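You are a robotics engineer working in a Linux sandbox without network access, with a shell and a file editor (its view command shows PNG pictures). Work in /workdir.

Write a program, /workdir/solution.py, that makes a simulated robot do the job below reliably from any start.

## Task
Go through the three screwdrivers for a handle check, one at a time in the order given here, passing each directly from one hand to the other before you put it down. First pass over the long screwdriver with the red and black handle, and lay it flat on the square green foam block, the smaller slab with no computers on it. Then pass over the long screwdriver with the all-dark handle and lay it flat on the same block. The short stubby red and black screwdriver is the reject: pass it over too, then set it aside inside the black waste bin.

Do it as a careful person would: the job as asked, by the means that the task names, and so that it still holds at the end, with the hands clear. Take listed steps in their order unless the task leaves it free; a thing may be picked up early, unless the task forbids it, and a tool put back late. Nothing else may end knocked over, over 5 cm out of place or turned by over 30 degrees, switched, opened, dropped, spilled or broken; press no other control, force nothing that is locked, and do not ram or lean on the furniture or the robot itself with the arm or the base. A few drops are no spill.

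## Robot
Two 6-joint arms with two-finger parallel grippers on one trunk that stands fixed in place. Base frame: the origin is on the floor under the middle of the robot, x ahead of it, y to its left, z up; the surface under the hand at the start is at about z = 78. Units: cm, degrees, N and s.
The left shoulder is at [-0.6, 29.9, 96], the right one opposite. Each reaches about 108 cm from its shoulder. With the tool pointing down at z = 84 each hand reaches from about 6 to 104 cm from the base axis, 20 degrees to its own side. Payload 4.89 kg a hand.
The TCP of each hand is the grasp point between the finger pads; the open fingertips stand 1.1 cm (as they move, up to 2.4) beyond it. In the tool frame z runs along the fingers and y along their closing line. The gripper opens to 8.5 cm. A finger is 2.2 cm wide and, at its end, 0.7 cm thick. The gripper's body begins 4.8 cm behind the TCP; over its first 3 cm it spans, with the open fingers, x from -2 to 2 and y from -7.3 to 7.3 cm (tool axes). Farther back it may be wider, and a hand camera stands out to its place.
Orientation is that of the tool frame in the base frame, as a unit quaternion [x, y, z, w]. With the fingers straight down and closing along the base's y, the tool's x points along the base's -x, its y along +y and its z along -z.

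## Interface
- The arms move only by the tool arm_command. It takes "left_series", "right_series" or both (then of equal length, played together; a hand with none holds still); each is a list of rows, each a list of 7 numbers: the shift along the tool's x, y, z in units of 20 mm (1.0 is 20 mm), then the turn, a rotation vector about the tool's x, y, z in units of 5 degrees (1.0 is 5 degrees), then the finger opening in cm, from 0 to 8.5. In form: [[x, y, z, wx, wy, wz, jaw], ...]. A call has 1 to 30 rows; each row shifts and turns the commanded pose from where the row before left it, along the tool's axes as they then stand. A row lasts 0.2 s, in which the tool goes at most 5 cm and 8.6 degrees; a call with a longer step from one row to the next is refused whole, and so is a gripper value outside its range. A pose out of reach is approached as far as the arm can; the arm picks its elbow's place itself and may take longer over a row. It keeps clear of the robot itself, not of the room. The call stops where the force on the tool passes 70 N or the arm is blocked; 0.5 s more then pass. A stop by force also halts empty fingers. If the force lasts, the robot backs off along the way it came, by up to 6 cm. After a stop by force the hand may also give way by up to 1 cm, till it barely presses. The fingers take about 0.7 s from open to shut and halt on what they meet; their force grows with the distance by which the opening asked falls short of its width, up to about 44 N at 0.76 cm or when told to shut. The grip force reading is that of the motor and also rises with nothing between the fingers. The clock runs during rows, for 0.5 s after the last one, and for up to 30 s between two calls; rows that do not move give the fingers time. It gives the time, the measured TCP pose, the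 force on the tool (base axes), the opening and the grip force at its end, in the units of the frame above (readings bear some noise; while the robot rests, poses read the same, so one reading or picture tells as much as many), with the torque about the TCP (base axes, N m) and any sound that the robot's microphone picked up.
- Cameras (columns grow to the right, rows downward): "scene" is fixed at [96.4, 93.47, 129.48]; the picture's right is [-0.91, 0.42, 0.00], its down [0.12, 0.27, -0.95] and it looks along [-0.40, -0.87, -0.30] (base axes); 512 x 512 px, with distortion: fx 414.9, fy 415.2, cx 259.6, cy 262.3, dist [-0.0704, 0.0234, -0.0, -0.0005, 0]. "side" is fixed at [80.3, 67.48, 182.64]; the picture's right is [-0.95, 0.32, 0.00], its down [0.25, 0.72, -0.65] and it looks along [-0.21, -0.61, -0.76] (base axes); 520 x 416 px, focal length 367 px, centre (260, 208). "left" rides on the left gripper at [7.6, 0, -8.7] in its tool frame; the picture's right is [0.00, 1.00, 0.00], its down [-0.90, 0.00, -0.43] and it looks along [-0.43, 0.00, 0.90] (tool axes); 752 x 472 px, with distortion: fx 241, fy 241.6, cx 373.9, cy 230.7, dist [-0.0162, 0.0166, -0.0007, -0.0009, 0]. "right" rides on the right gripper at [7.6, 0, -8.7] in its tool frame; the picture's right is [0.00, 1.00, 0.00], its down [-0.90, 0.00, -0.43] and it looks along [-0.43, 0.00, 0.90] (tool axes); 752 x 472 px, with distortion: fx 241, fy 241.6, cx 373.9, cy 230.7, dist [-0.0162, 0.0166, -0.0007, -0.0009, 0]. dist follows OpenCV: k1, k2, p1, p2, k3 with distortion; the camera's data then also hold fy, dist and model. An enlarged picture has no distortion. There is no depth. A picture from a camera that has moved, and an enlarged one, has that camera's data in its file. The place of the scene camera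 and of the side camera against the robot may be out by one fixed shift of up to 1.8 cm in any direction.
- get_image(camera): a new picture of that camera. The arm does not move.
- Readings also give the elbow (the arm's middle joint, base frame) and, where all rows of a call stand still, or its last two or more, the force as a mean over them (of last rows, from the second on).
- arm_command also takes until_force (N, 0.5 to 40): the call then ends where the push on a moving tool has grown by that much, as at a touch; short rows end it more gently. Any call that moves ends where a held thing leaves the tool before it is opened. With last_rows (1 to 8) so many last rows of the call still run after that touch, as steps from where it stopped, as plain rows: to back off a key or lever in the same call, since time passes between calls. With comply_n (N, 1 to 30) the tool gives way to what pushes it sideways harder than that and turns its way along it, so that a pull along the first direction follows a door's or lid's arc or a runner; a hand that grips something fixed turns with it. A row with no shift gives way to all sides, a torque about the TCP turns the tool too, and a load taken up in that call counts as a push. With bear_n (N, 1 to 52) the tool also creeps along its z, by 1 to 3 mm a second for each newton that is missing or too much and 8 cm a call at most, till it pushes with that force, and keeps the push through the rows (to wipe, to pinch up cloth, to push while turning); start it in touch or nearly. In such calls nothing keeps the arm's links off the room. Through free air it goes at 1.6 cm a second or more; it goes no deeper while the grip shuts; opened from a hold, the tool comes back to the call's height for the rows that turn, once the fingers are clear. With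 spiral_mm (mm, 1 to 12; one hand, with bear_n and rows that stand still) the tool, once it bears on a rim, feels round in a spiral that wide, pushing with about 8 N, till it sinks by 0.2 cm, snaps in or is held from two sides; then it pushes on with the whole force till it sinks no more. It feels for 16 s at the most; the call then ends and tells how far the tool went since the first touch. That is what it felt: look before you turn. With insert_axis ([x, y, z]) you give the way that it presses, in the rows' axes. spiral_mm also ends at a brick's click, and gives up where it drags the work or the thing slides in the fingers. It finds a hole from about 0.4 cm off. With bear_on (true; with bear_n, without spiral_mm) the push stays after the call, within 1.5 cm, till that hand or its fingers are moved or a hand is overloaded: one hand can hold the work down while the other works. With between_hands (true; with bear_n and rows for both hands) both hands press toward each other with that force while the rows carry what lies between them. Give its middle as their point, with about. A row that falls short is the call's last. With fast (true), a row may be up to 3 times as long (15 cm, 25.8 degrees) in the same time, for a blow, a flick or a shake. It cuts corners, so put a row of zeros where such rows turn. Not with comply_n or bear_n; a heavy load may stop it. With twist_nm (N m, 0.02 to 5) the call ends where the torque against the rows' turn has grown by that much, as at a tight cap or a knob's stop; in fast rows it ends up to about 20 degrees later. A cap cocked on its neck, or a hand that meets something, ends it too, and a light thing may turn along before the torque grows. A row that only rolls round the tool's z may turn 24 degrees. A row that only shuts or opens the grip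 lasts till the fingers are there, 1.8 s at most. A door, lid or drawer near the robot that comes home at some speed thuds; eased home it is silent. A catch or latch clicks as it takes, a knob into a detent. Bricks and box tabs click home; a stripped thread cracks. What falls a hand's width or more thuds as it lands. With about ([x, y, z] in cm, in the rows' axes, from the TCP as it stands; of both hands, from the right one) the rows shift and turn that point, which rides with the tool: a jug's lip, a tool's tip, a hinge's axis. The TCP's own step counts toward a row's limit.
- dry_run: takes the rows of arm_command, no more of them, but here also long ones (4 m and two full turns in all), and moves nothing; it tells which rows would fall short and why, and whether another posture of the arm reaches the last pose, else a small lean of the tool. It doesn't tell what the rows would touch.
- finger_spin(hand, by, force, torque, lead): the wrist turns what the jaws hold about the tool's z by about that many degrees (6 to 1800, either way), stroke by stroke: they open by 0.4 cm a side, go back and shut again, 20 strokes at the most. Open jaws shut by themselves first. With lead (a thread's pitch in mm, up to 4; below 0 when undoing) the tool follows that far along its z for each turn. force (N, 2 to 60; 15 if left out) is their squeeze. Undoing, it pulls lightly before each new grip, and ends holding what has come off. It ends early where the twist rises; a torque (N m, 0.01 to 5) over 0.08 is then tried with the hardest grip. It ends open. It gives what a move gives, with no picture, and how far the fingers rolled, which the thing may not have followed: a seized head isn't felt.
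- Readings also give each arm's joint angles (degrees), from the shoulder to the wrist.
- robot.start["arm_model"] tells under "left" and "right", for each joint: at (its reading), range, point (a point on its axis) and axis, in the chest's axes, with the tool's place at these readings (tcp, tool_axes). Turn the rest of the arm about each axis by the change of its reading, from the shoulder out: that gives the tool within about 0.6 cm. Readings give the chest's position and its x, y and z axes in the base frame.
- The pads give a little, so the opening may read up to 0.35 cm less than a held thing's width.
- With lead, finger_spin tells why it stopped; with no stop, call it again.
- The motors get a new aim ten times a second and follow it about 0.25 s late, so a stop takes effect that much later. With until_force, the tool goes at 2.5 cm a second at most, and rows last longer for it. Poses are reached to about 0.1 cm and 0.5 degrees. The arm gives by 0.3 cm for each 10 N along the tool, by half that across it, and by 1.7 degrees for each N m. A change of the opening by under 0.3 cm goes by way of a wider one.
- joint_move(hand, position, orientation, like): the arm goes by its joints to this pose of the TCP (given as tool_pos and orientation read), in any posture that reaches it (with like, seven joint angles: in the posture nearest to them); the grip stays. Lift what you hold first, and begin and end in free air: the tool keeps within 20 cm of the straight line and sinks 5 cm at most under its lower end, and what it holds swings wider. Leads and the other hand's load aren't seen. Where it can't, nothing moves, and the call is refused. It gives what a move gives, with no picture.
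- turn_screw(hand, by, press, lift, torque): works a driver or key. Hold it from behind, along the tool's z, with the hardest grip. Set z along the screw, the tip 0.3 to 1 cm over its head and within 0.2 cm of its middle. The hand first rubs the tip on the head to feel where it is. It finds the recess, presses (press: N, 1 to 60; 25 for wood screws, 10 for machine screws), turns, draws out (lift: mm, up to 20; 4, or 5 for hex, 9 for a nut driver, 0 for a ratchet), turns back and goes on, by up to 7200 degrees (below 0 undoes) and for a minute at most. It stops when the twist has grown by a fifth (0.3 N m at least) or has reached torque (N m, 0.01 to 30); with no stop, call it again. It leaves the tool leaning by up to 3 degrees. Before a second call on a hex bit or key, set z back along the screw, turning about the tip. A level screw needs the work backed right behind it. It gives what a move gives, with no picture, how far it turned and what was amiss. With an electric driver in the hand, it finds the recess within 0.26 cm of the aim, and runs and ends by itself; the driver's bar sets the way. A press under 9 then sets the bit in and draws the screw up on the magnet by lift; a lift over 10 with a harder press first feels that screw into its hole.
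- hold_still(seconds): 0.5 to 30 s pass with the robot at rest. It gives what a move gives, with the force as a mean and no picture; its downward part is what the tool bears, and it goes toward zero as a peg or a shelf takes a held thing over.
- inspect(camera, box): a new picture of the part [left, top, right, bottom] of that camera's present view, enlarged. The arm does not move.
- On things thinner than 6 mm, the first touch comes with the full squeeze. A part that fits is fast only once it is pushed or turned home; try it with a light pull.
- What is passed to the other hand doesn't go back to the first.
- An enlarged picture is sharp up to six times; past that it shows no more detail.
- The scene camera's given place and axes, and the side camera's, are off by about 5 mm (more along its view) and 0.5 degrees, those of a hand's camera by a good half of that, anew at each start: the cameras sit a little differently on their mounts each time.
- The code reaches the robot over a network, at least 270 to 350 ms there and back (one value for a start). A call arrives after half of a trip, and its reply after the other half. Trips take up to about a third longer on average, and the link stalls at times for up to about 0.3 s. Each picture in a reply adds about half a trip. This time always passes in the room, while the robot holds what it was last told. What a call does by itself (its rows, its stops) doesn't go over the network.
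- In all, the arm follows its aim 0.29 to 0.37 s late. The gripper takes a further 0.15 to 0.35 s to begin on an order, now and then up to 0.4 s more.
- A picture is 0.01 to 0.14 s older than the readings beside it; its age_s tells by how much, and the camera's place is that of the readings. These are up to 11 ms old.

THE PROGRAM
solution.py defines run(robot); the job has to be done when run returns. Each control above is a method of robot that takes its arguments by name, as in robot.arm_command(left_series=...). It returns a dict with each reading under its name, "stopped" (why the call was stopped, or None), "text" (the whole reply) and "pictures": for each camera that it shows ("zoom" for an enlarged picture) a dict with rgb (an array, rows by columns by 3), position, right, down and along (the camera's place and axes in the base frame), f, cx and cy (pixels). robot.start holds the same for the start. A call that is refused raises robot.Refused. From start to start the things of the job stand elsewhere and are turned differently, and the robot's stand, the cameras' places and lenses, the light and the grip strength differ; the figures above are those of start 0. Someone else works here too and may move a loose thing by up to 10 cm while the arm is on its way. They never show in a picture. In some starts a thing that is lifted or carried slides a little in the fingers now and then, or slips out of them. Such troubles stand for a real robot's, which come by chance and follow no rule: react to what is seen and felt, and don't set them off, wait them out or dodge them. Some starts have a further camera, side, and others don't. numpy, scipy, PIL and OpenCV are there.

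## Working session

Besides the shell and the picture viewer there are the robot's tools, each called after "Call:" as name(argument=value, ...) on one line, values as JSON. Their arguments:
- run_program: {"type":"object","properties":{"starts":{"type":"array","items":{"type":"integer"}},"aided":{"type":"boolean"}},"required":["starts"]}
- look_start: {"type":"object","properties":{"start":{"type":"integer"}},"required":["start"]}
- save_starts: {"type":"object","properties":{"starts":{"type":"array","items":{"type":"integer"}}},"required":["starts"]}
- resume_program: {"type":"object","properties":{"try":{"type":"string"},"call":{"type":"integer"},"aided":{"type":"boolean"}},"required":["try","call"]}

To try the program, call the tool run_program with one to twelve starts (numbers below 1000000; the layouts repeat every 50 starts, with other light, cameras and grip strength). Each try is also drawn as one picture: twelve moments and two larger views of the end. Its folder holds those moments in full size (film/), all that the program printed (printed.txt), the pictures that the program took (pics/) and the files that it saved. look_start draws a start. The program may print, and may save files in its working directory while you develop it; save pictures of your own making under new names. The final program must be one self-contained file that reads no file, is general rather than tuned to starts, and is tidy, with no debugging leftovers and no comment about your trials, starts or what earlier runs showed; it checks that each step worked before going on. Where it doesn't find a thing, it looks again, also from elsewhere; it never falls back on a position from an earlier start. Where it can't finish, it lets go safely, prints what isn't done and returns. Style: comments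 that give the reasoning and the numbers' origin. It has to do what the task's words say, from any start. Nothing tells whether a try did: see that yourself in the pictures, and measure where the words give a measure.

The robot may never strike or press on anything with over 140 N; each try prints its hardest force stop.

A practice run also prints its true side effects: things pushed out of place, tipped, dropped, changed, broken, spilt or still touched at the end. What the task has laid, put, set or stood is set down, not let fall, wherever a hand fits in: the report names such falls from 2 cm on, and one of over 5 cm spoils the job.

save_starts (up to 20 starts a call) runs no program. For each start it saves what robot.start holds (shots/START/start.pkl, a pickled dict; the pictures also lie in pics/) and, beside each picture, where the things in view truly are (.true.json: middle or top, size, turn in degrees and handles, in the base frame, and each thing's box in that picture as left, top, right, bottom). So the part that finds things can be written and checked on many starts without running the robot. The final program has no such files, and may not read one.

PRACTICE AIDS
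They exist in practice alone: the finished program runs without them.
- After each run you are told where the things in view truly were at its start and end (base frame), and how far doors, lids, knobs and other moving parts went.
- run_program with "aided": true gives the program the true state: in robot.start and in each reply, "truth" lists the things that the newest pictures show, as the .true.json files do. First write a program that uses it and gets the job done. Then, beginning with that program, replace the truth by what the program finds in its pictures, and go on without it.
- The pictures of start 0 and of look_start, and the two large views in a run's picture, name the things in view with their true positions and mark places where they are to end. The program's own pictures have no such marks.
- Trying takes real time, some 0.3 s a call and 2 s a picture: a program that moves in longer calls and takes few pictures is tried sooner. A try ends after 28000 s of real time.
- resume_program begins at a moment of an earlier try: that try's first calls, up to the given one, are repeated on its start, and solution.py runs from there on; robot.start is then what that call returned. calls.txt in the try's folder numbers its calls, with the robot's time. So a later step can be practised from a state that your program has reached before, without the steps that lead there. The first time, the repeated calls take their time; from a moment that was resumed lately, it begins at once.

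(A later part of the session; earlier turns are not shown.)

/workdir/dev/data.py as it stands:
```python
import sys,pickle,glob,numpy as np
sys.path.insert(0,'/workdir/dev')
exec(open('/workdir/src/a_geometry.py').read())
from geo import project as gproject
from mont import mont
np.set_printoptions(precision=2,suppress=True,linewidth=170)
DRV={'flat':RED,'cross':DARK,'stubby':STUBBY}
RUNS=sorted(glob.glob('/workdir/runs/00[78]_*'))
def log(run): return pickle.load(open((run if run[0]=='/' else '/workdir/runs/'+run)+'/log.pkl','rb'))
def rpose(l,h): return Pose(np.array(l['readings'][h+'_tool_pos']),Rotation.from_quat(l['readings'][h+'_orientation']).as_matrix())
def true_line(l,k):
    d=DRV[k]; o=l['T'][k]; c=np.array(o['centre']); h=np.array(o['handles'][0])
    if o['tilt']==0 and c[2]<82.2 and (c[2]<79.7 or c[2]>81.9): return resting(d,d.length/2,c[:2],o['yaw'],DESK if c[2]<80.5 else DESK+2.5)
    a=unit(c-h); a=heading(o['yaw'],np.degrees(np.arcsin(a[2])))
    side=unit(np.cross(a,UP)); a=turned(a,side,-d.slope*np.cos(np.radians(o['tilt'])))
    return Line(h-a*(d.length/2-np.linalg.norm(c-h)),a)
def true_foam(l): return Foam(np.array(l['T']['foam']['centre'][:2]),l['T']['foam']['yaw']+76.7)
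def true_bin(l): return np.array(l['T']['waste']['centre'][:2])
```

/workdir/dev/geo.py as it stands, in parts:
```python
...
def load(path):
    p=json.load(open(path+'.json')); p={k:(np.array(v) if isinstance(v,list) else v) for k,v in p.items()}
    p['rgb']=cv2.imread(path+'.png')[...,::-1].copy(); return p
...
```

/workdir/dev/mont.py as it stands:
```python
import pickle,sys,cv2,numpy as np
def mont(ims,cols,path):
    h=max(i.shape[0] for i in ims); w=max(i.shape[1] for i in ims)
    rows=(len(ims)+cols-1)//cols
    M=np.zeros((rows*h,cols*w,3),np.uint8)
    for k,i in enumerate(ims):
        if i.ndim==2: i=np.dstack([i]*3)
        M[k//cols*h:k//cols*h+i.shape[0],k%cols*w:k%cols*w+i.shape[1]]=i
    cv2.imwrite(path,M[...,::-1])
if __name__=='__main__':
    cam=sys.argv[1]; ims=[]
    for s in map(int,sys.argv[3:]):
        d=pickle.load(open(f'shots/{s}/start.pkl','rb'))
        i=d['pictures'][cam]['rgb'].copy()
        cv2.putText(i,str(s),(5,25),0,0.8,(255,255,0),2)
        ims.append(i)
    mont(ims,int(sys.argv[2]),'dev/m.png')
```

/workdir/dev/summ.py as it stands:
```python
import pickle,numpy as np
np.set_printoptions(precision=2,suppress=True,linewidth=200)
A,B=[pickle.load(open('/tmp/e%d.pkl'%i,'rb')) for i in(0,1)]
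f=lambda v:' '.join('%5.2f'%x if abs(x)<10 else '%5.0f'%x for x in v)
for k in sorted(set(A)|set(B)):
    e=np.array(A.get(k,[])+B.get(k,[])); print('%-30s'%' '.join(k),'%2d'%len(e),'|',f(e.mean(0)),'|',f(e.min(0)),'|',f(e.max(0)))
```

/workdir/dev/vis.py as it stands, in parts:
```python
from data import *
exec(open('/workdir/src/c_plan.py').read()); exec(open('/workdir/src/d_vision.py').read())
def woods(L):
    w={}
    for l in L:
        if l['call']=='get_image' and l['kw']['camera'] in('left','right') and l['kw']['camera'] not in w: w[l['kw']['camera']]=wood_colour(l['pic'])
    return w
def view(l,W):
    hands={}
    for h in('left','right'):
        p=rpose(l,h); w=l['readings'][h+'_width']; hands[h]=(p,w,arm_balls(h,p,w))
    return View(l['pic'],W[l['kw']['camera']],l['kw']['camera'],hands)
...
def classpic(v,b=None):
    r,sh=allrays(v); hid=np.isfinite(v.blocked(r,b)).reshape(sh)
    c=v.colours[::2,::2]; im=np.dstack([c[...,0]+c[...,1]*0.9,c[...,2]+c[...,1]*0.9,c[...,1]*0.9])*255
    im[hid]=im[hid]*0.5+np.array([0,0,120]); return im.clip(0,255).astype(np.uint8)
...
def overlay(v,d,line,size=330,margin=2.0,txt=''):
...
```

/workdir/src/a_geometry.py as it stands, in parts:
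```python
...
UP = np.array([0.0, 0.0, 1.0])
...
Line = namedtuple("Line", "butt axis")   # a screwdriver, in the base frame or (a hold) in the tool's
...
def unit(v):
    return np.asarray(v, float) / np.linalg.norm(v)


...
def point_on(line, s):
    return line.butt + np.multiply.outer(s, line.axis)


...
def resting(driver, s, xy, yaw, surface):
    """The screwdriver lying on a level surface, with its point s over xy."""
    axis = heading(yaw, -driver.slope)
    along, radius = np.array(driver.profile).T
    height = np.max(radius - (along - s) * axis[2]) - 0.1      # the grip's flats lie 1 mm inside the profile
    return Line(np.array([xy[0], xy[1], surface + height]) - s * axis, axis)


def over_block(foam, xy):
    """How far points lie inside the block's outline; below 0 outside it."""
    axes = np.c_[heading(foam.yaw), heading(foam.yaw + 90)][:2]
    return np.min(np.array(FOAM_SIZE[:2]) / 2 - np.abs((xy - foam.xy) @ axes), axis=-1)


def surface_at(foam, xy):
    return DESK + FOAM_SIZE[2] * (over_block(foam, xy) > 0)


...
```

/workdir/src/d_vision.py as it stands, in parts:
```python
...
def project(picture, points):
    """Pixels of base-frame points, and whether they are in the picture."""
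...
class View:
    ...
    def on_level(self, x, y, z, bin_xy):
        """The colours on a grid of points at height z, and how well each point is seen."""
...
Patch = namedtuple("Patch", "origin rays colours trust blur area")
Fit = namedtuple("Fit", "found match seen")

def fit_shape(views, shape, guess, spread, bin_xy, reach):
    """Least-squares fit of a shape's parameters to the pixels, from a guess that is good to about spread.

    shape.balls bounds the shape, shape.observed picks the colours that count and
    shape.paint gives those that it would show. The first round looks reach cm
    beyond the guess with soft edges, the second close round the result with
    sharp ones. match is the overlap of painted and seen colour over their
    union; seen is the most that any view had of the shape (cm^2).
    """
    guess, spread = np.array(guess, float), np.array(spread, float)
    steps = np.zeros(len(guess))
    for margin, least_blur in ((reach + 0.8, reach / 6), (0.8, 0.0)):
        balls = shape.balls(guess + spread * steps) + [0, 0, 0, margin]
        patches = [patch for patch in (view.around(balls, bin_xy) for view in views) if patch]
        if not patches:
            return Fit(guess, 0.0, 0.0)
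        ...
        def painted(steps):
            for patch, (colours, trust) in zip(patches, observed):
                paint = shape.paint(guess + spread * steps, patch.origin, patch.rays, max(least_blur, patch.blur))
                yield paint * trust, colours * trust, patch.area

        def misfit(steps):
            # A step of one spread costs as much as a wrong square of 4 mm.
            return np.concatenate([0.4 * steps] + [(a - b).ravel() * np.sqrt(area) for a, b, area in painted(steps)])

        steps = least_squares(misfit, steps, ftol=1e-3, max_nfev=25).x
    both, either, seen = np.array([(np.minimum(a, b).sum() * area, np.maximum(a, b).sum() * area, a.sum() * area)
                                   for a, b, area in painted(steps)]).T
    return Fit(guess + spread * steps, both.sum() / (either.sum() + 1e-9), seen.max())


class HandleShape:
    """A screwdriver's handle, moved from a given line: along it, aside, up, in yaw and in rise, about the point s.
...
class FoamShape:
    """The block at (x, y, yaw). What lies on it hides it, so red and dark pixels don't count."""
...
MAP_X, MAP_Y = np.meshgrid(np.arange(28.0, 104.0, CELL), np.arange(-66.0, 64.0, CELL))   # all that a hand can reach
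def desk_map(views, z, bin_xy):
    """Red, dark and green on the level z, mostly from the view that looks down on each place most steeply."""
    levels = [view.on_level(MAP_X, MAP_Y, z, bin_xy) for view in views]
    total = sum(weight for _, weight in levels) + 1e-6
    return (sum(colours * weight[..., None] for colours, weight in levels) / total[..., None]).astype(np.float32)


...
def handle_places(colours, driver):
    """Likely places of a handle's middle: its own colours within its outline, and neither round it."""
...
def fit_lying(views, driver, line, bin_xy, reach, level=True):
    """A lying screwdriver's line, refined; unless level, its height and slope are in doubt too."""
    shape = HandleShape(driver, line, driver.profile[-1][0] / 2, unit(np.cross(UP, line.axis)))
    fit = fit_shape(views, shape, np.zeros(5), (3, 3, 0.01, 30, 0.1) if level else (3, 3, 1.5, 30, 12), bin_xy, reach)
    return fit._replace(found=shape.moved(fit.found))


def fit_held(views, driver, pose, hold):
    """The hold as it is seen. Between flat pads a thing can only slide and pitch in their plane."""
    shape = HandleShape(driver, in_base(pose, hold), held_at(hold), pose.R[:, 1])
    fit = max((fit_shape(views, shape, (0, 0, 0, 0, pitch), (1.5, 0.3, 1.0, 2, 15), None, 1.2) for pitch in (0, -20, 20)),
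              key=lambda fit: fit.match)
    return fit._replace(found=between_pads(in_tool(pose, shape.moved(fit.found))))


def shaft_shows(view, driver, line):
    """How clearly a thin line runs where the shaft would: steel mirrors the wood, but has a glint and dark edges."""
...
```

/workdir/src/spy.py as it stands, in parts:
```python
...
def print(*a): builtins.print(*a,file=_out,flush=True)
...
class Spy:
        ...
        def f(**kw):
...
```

```bash
cd /workdir/dev && cat > t_x.py <<'E'
from vis import *
ims=[]
def byn(L,n): return [l for l in L if l['n']==n][0]
L=log('010_start21'); W=woods(L)
for n in(61,63,73):
    l=byn(L,n); v=view(l,W); ims+=[cv2.resize(l['pic']['rgb'],(376,236)),cv2.resize(classpic(v),(376,236))]
L=log('010_start32'); W=woods(L)
for n in(86,91,92):
    l=byn(L,n); v=view(l,W); ims+=[cv2.resize(l['pic']['rgb'],(376,236)),cv2.resize(classpic(v),(376,236))]
mont(ims,4,'m.png')
for ns in((86,87),(91,92),(91,),(92,)):
    ls=[byn(L,n) for n in ns]; tf=true_foam(ls[0]); f=fit_shape([view(l,W) for l in ls],FoamShape(),np.r_[tf.xy,tf.yaw],(5,5,30),true_bin(ls[0]),2.5); print(ns,f.found-np.r_[tf.xy,tf.yaw],f.match,f.seen)
T=pickle.load(open('/workdir/runs/010_start32/trace.pkl','rb'))
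for t in T[-10:]: print(t['n'],t['readings']['left_tool_pos'],Rotation.from_quat(t['readings']['left_orientation']).as_matrix()[:,2],t['readings']['left_elbow'],t['readings']['left_joint angles'])
E
python t_x.py
```

```text
(86, 87) [ 0.11 -0.31  1.04] 0.7932890061387163 218.69930105180208
(91, 92) [-0.79  0.43 10.42] 0.6760214334335405 70.74595697183338
(91,) [-2.15  0.34 17.35] 0.6769187892077163 78.89671012285945
(92,) [-0.2   0.52  7.04] 0.8019084441328369 58.43206906455558
149 [61.27, -22.73, 93.58] [ 0.31 -0.36 -0.88] [27.7, 23.52, 127.46] [39.0, 42.0, 0.0, 74.2, 144.0, 85.1, -9.6]
150 [61.16, -22.78, 85.78] [ 0.31 -0.36 -0.88] [29.83, 21.85, 124.6] [39.1, 47.5, 0.0, 77.2, 152.5, 85.2, -9.4]
151 [61.2, -22.76, 80.57] [ 0.31 -0.36 -0.88] [31.58, 20.18, 122.49] [39.1, 51.9, 0.0, 78.2, 158.4, 85.1, -9.1]
152 [61.21, -22.77, 80.61] [ 0.31 -0.36 -0.88] [31.58, 20.18, 122.49] [39.1, 51.8, 0.0, 77.9, 157.8, 85.1, -9.1]
153 [61.21, -22.77, 80.59] [ 0.31 -0.36 -0.88] [31.58, 20.18, 122.49] [39.1, 51.8, 0.0, 78.0, 157.9, 85.1, -9.1]
154 [59.76, -21.05, 85.0] [ 0.31 -0.36 -0.88] [29.21, 22.64, 125.83] [38.7, 45.6, 0.0, 82.5, 156.2, 84.9, -9.4]
155 [59.72, -20.91, 89.92] [ 0.31 -0.36 -0.88] [27.31, 23.75, 127.97] [38.7, 41.6, 0.0, 81.4, 151.0, 84.9, -9.5]
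156 [59.72, -20.91, 89.93] [ 0.31 -0.36 -0.88] [27.31, 23.75, 127.97] [38.7, 41.6, 0.0, 81.4, 151.0, 84.9, -9.5]
157 [52.22, 21.93, 122.37] [ 0.18 -0.   -0.98] [1.9, 41.92, 138.23] [8.8, -5.5, 0.0, 86.4, 91.0, 91.4, 8.4]
158 [51.97, 21.98, 121.95] [ 0.17  0.   -0.99] [1.43, 42.28, 138.29] [8.9, -5.6, 0.0, 87.1, 91.1, 91.7, 8.8]
```

View /workdir/dev/m.png

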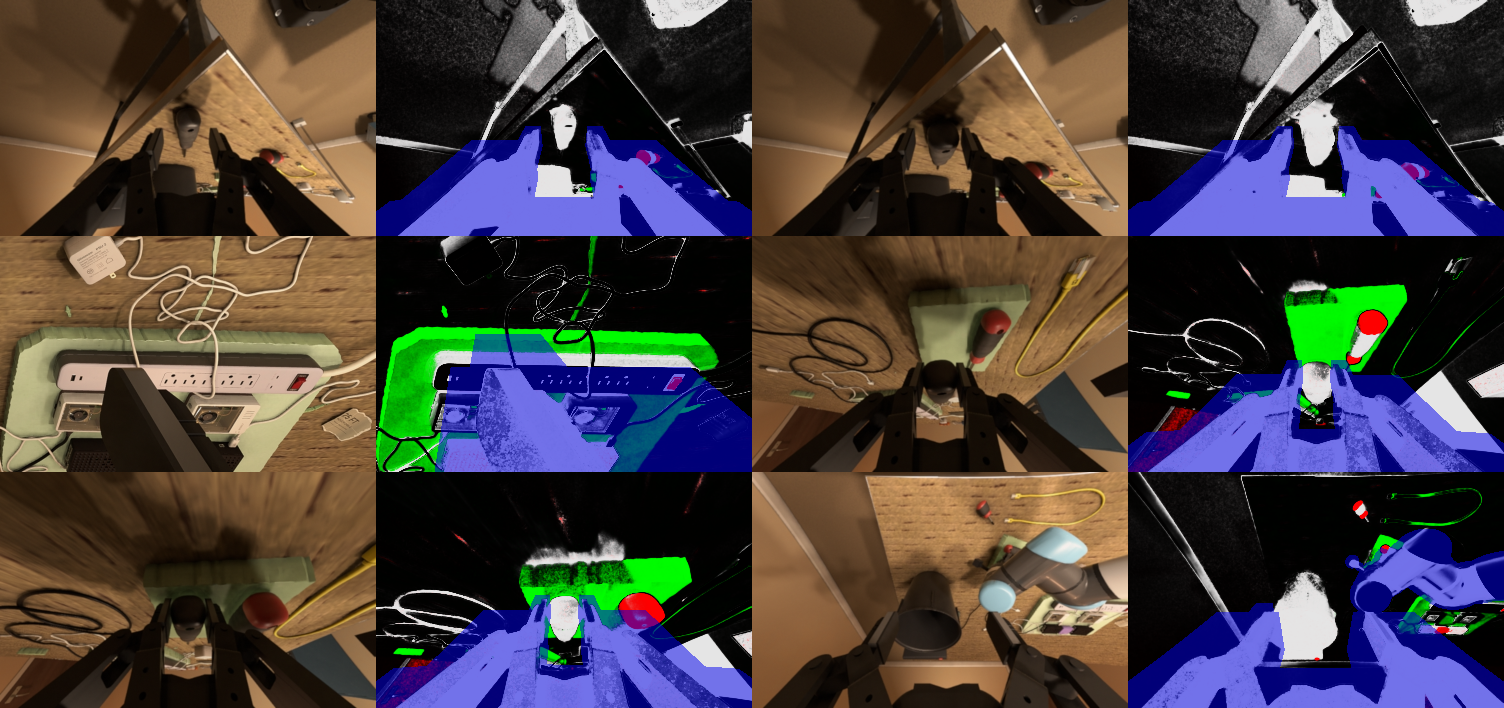

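```bash
cd /workdir/dev && cat > t_cand.py <<'E'
from vis import *
R=[]
runs=sorted(glob.glob('/workdir/runs/009_*')+glob.glob('/workdir/runs/010_*'))
for run in runs[int(sys.argv[1])::2]:
    L=log(run); W=woods(L); seen=set()
    for i,l in enumerate(L[:-1]):
        if not(l['tag'].startswith('find') and l['call']=='get_image' and l['kw']['camera']=='left'): continue
        k=l['tag'].split()[1]; d=DRV[k]; tl=true_line(l,k); key=(k,tl.butt[2]>81)
        if key in seen or i+4>=len(L) or L[i+4]['call']!='inspect': continue
        seen.add(key); V=[view(L[i],W),view(L[i+1],W)]; b=true_bin(l); foam=true_foam(l); end=d.profile[-1][0]
        M=desk_map(V,surface_at(foam,np.dstack([MAP_X,MAP_Y]))+1.6,b)
        for sc,xy,yaw in handle_places(M,d):
            mid=np.append(xy,surface_at(foam,xy)+1.6)
            Z=[z for z in L[i+2:i+5] if np.linalg.norm(project(z['pic'],mid)[0]-np.array(z['pic']['rgb'].shape[1::-1])/2)<150]
            if not Z: continue
            z=min(Z,key=lambda z:np.linalg.norm(project(z['pic'],mid)[0]-np.array(z['pic']['rgb'].shape[1::-1])/2)); v=view(z,W)
            F=[fit_lying([v],d,resting(d,end/2,xy,yaw+t,surface_at(foam,xy)),b,1.5) for t in(0,180)]
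            S=[shaft_shows(v,d,f.found) for f in F]; j=int(np.argmax([f.match+0.5*min(s,.45) for f,s in zip(F,S)])); f=F[j]
            ok=np.linalg.norm(point_on(f.found,end/2)[:2]-point_on(tl,end/2)[:2])<2
            a,c=np.meshgrid(np.arange(-3,end+3,.25),np.arange(-4.5,4.6,.25)); out=np.maximum(np.abs(c)-1.7,np.abs(a-end/2)-end/2)
            P=point_on(f.found,a)+c[...,None]*unit(np.cross(UP,f.found.axis)); col,w=v.on_level(P[...,0],P[...,1],P[...,2],b); ring=(out>0.7)&(out<2.7); vis=(w>0)
            px=project(v.picture,P)[0].astype(np.float32); tone=cv2.remap(v.tones,px,None,cv2.INTER_LINEAR)[out<-0.7]
            R.append((k,bool(ok),run[-2:],np.array([sc,f.match,S[j],vis[out<2.7].mean(),*((col[ring&vis].mean(0)) if (ring&vis).any() else [0,0,0]),*np.median(tone,0)]),over_block(foam,xy)>-3,overlay(v,d,f.found,180,6,txt=f'{k[0]} {run[-2:]} {f.match:.2f}')))
pickle.dump(R,open('/tmp/e%s.pkl'%sys.argv[1],'wb'))
E
python t_cand.py 0 & python t_cand.py 1; wait; python -c "
from data import *
R=sum([pickle.load(open('/tmp/e%d.pkl'%i,'rb')) for i in(0,1)],[])
print('score match shaft vis ringR ringD ringG light a b')
ims=[]
for k in DRV:
  for on in(0,1):
    A=np.array([r[3] for r in R if r[0]==k and r[1] and r[4]==on])
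    if len(A): print(k,on,len(A),'true min',A.min(0),'\n             max',A.max(0))
  B=sorted([r for r in R if r[0]==k and not r[1]],key=lambda r:-r[3][1])
  for r in B[:12 if k=='cross' else 3]: print('   decoy',r[2],r[3]); ims.append(r[5])
mont(ims,9,'m.png')
"
```

```text
score match shaft vis ringR ringD ringG light a b
flat 0 18 true min [ 0.66  0.84  0.39  1.    0.    0.01  0.   -0.68 -0.09 -0.25] 
             max [ 0.78  0.9   0.6   1.    0.01  0.05  0.02 -0.37 -0.08 -0.23]
flat 1 17 true min [ 0.41  0.82  0.55  0.81  0.    0.    0.41 -0.95 -0.09 -0.24] 
             max [ 0.67  0.89  0.6   1.    0.01  0.05  0.75 -0.49 -0.03 -0.21]
   decoy 31 [ 0.42  0.89  0.57  1.    0.01  0.01  0.58 -0.78 -0.07 -0.22]
   decoy 16 [ 0.26  0.48  0.58  1.    0.    0.04  0.   -0.53 -0.1  -0.25]
   decoy 16 [ 0.26  0.48  0.58  1.    0.    0.04  0.   -0.52 -0.1  -0.25]
cross 0 18 true min [ 0.72  0.8   0.29  1.    0.    0.01  0.   -1.3  -0.1  -0.25] 
             max [ 0.88  0.92  0.6   1.    0.02  0.08  0.   -0.45 -0.02 -0.19]
cross 1 16 true min [ 0.59  0.86  0.55  0.73  0.    0.    0.47 -1.19 -0.11 -0.25] 
             max [ 0.76  0.92  0.6   1.    0.01  0.01  0.8  -0.57 -0.03 -0.21]
   decoy 20 [ 0.46  0.71  0.51  0.6   0.11  0.01  0.55 -0.91 -0.08 -0.21]
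   decoy 17 [ 0.49  0.7   0.49  0.58  0.    0.13  0.62 -0.97 -0.06 -0.16]
   decoy 18 [ 0.49  0.69  0.53  0.58  0.    0.11  0.65 -0.85 -0.08 -0.17]
   decoy 19 [ 0.39  0.68  0.51  0.58  0.    0.14  0.62 -0.88 -0.07 -0.17]
   decoy 21 [ 0.46  0.66  0.5   0.49  0.    0.04  0.64 -0.78 -0.07 -0.17]
   decoy 18 [ 0.51  0.66  0.51  0.62  0.    0.11  0.64 -0.88 -0.08 -0.17]
   decoy 17 [ 0.45  0.66  0.25  0.59  0.    0.14  0.61 -0.84 -0.07 -0.17]
   decoy 32 [ 0.46  0.66  0.51  0.68  0.    0.17  0.46 -0.88 -0.07 -0.18]
   decoy 28 [ 0.43  0.66  0.36  0.49  0.    0.05  0.63 -0.96 -0.05 -0.16]
   decoy 19 [ 0.43  0.65  0.54  0.6   0.    0.06  0.61 -0.92 -0.07 -0.16]
   decoy 19 [ 0.43  0.65  0.54  0.57  0.    0.05  0.64 -1.02 -0.06 -0.15]
   decoy 18 [ 0.49  0.64  0.52  0.83  0.    0.03  0.56 -0.86 -0.08 -0.17]
stubby 0 16 true min [ 0.47  0.78  0.37  1.    0.    0.01  0.   -0.91 -0.11 -0.27] 
             max [ 0.69  0.87  0.6   1.    0.01  0.05  0.01 -0.49 -0.03 -0.23]
   decoy 20 [ 0.24  0.59  0.57  0.99  0.02  0.11  0.66 -0.78 -0.07 -0.22]
   decoy 24 [ 0.3   0.56  0.56  0.79  0.04  0.18  0.66 -0.89 -0.08 -0.22]
   decoy t6 [ 0.29  0.56  0.55  1.    0.02  0.1   0.85 -0.78 -0.07 -0.21]
```

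View /workdir/dev/m.png

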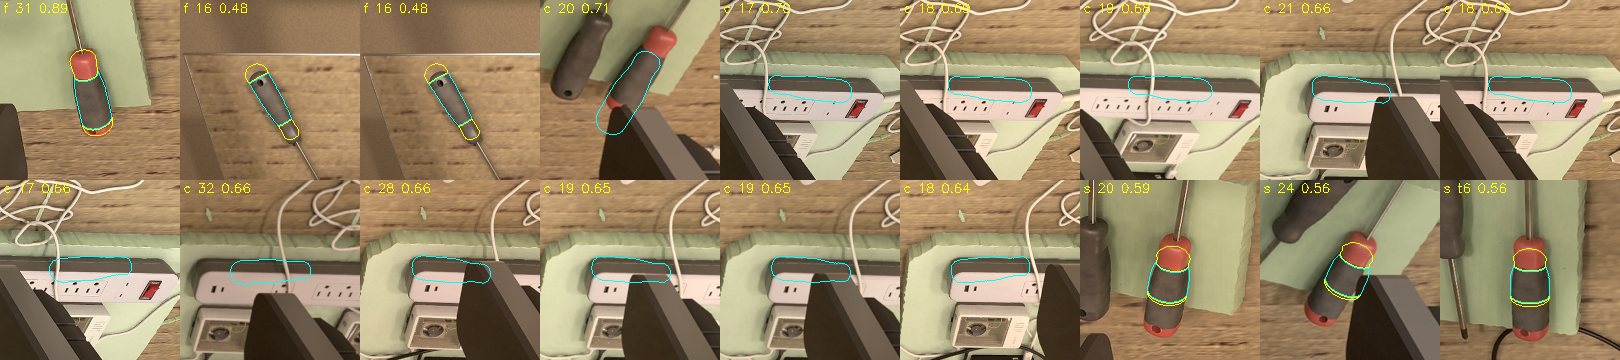

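```bash
cd /workdir && python - <<'E'
s=open('src/d_vision.py').read()
s=s.replace('Fit = namedtuple("Fit", "found match seen")','Fit = namedtuple("Fit", "found match cover")')
s=s.replace('''sharp ones. match is the overlap of painted and seen colour over their
    union; seen is the most that any view had of the shape (cm^2).''','''sharp ones. match is the overlap of painted and seen colour over their
    union; cover is the overlap over the painted alone, so shadows don't lower it.''')
s=s.replace('''    both, either, seen = np.array([(np.minimum(a, b).sum() * area, np.maximum(a, b).sum() * area, a.sum() * area)
                                   for a, b, area in painted(steps)]).T
    return Fit(guess + spread * steps, both.sum() / (either.sum() + 1e-9), seen.max())''','''    both, either, shown = sum(area * np.array([np.minimum(a, b).sum(), np.maximum(a, b).sum(), a.sum()])
                              for a, b, area in painted(steps)) + 1e-9
    return Fit(guess + spread * steps, both / (either + 1e-3), both / (shown + 1e-3))''')
s=s.replace('''def fit_held(''','''def still_there(view, driver, line, bin_xy):
    """Whether a handle shows where it is expected. From close by the view is flat and the hand's
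    shadow deep, so the outline is held to its place and need only be filled."""
    shape = HandleShape(driver, line, driver.profile[-1][0] / 2, unit(np.cross(UP, line.axis)))
    return fit_shape([view], shape, np.zeros(5), (0.05, 0.05, 0.05, 0.5, 0.1), bin_xy, 0.5)


def fit_held(''')
open('src/d_vision.py','w').write(s)
E
cd dev; cat > t_still.py <<'E'
from vis import *
rng=np.random.default_rng(0); E={}
runs=sorted(glob.glob('/workdir/runs/009_*')+glob.glob('/workdir/runs/010_*'))
for run in runs[int(sys.argv[1])::2]:
    L=log(run); W=woods(L); step=0; prev=None; done=set()
    for i,l in enumerate(L):
        if not l['tag'].endswith('seen_again'): step=0; continue
        k=l['tag'].split()[1].split('/')[0]; d=DRV[k]; v=view(l,W); tl=true_line(l,k); b=true_bin(l); end=d.profile[-1][0]
        if step==0:
            f=fit_lying([v],d,tl,b,1.5); line=f.found; t0=tl; E.setdefault((k,'hover'),[]).append([f.match,f.cover])
        elif (k,step) not in done or np.linalg.norm(tl.butt-t0.butt)>1:
            f=still_there(v,d,line,b); moved=np.linalg.norm(tl.butt-t0.butt)>1; done.add((k,step))
            E.setdefault((k,str(step),'moved' if moved else 'same'),[]).append([f.match,f.cover])
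            if not moved:
                side=unit(np.cross(UP,line.axis)); ax=np.cross(side,UP)
                for name,sh in(('side1.2',1.2*side*rng.choice([-1,1])),('fwd4',4*ax),('back4',-4*ax)):
                    f=still_there(v,d,Line(line.butt+sh,line.axis),b); E.setdefault((k,str(step),name),[]).append([f.match,f.cover])
        step+=1
pickle.dump(E,open('/tmp/e%s.pkl'%sys.argv[1],'wb'))
E
python t_still.py 0 & python t_still.py 1; wait; python summ.py
```

```text
cross 1 back4                  15 |  0.50  0.60 |  0.37  0.39 |  0.72  0.94
cross 1 fwd4                   15 |  0.52  0.62 |  0.41  0.46 |  0.67  0.82
cross 1 moved                   4 |  0.06  0.06 |  0.00  0.00 |  0.14  0.16
cross 1 same                   15 |  0.79  0.87 |  0.69  0.73 |  0.89  0.93
cross 1 side1.2                15 |  0.44  0.57 |  0.37  0.47 |  0.51  0.64
cross 2 back4                  18 |  0.49  0.63 |  0.33  0.34 |  0.68  1.00
cross 2 fwd4                   18 |  0.52  0.66 |  0.36  0.47 |  0.66  0.87
cross 2 same                   18 |  0.73  0.88 |  0.58  0.64 |  0.82  0.98
cross 2 side1.2                18 |  0.48  0.65 |  0.40  0.50 |  0.56  0.88
cross hover                    32 |  0.87  0.93 |  0.81  0.88 |  0.92  0.98
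flat 1 back4                   18 |  0.08  0.12 |  0.04  0.06 |  0.14  0.22
flat 1 fwd4                    18 |  0.12  0.20 |  0.06  0.11 |  0.16  0.28
flat 1 same                    18 |  0.82  0.89 |  0.70  0.81 |  0.90  0.97
flat 1 side1.2                 18 |  0.41  0.55 |  0.36  0.48 |  0.48  0.64
flat 2 back4                   18 |  0.12  0.18 |  0.06  0.09 |  0.17  0.28
flat 2 fwd4                    18 |  0.24  0.39 |  0.12  0.20 |  0.37  0.58
flat 2 same                    18 |  0.72  0.86 |  0.55  0.72 |  0.88  0.97
flat 2 side1.2                 18 |  0.39  0.54 |  0.27  0.43 |  0.51  0.67
flat hover                     20 |  0.86  0.91 |  0.82  0.87 |  0.90  0.97
stubby 1 back4                 16 |  0.06  0.10 |  0.05  0.07 |  0.12  0.18
stubby 1 fwd4                  16 |  0.12  0.16 |  0.09  0.12 |  0.17  0.23
stubby 1 same                  16 |  0.81  0.92 |  0.70  0.86 |  0.86  0.95
stubby 1 side1.2               16 |  0.43  0.59 |  0.38  0.55 |  0.48  0.63
stubby 2 back4                 16 |  0.06  0.10 |  0.03  0.05 |  0.16  0.27
stubby 2 fwd4                  16 |  0.09  0.13 |  0.07  0.10 |  0.13  0.19
stubby 2 same                  16 |  0.77  0.92 |  0.65  0.86 |  0.85  0.96
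stubby 2 side1.2               16 |  0.45  0.64 |  0.40  0.58 |  0.50  0.70
stubby hover                   16 |  0.84  0.93 |  0.73  0.91 |  0.87  0.95
```

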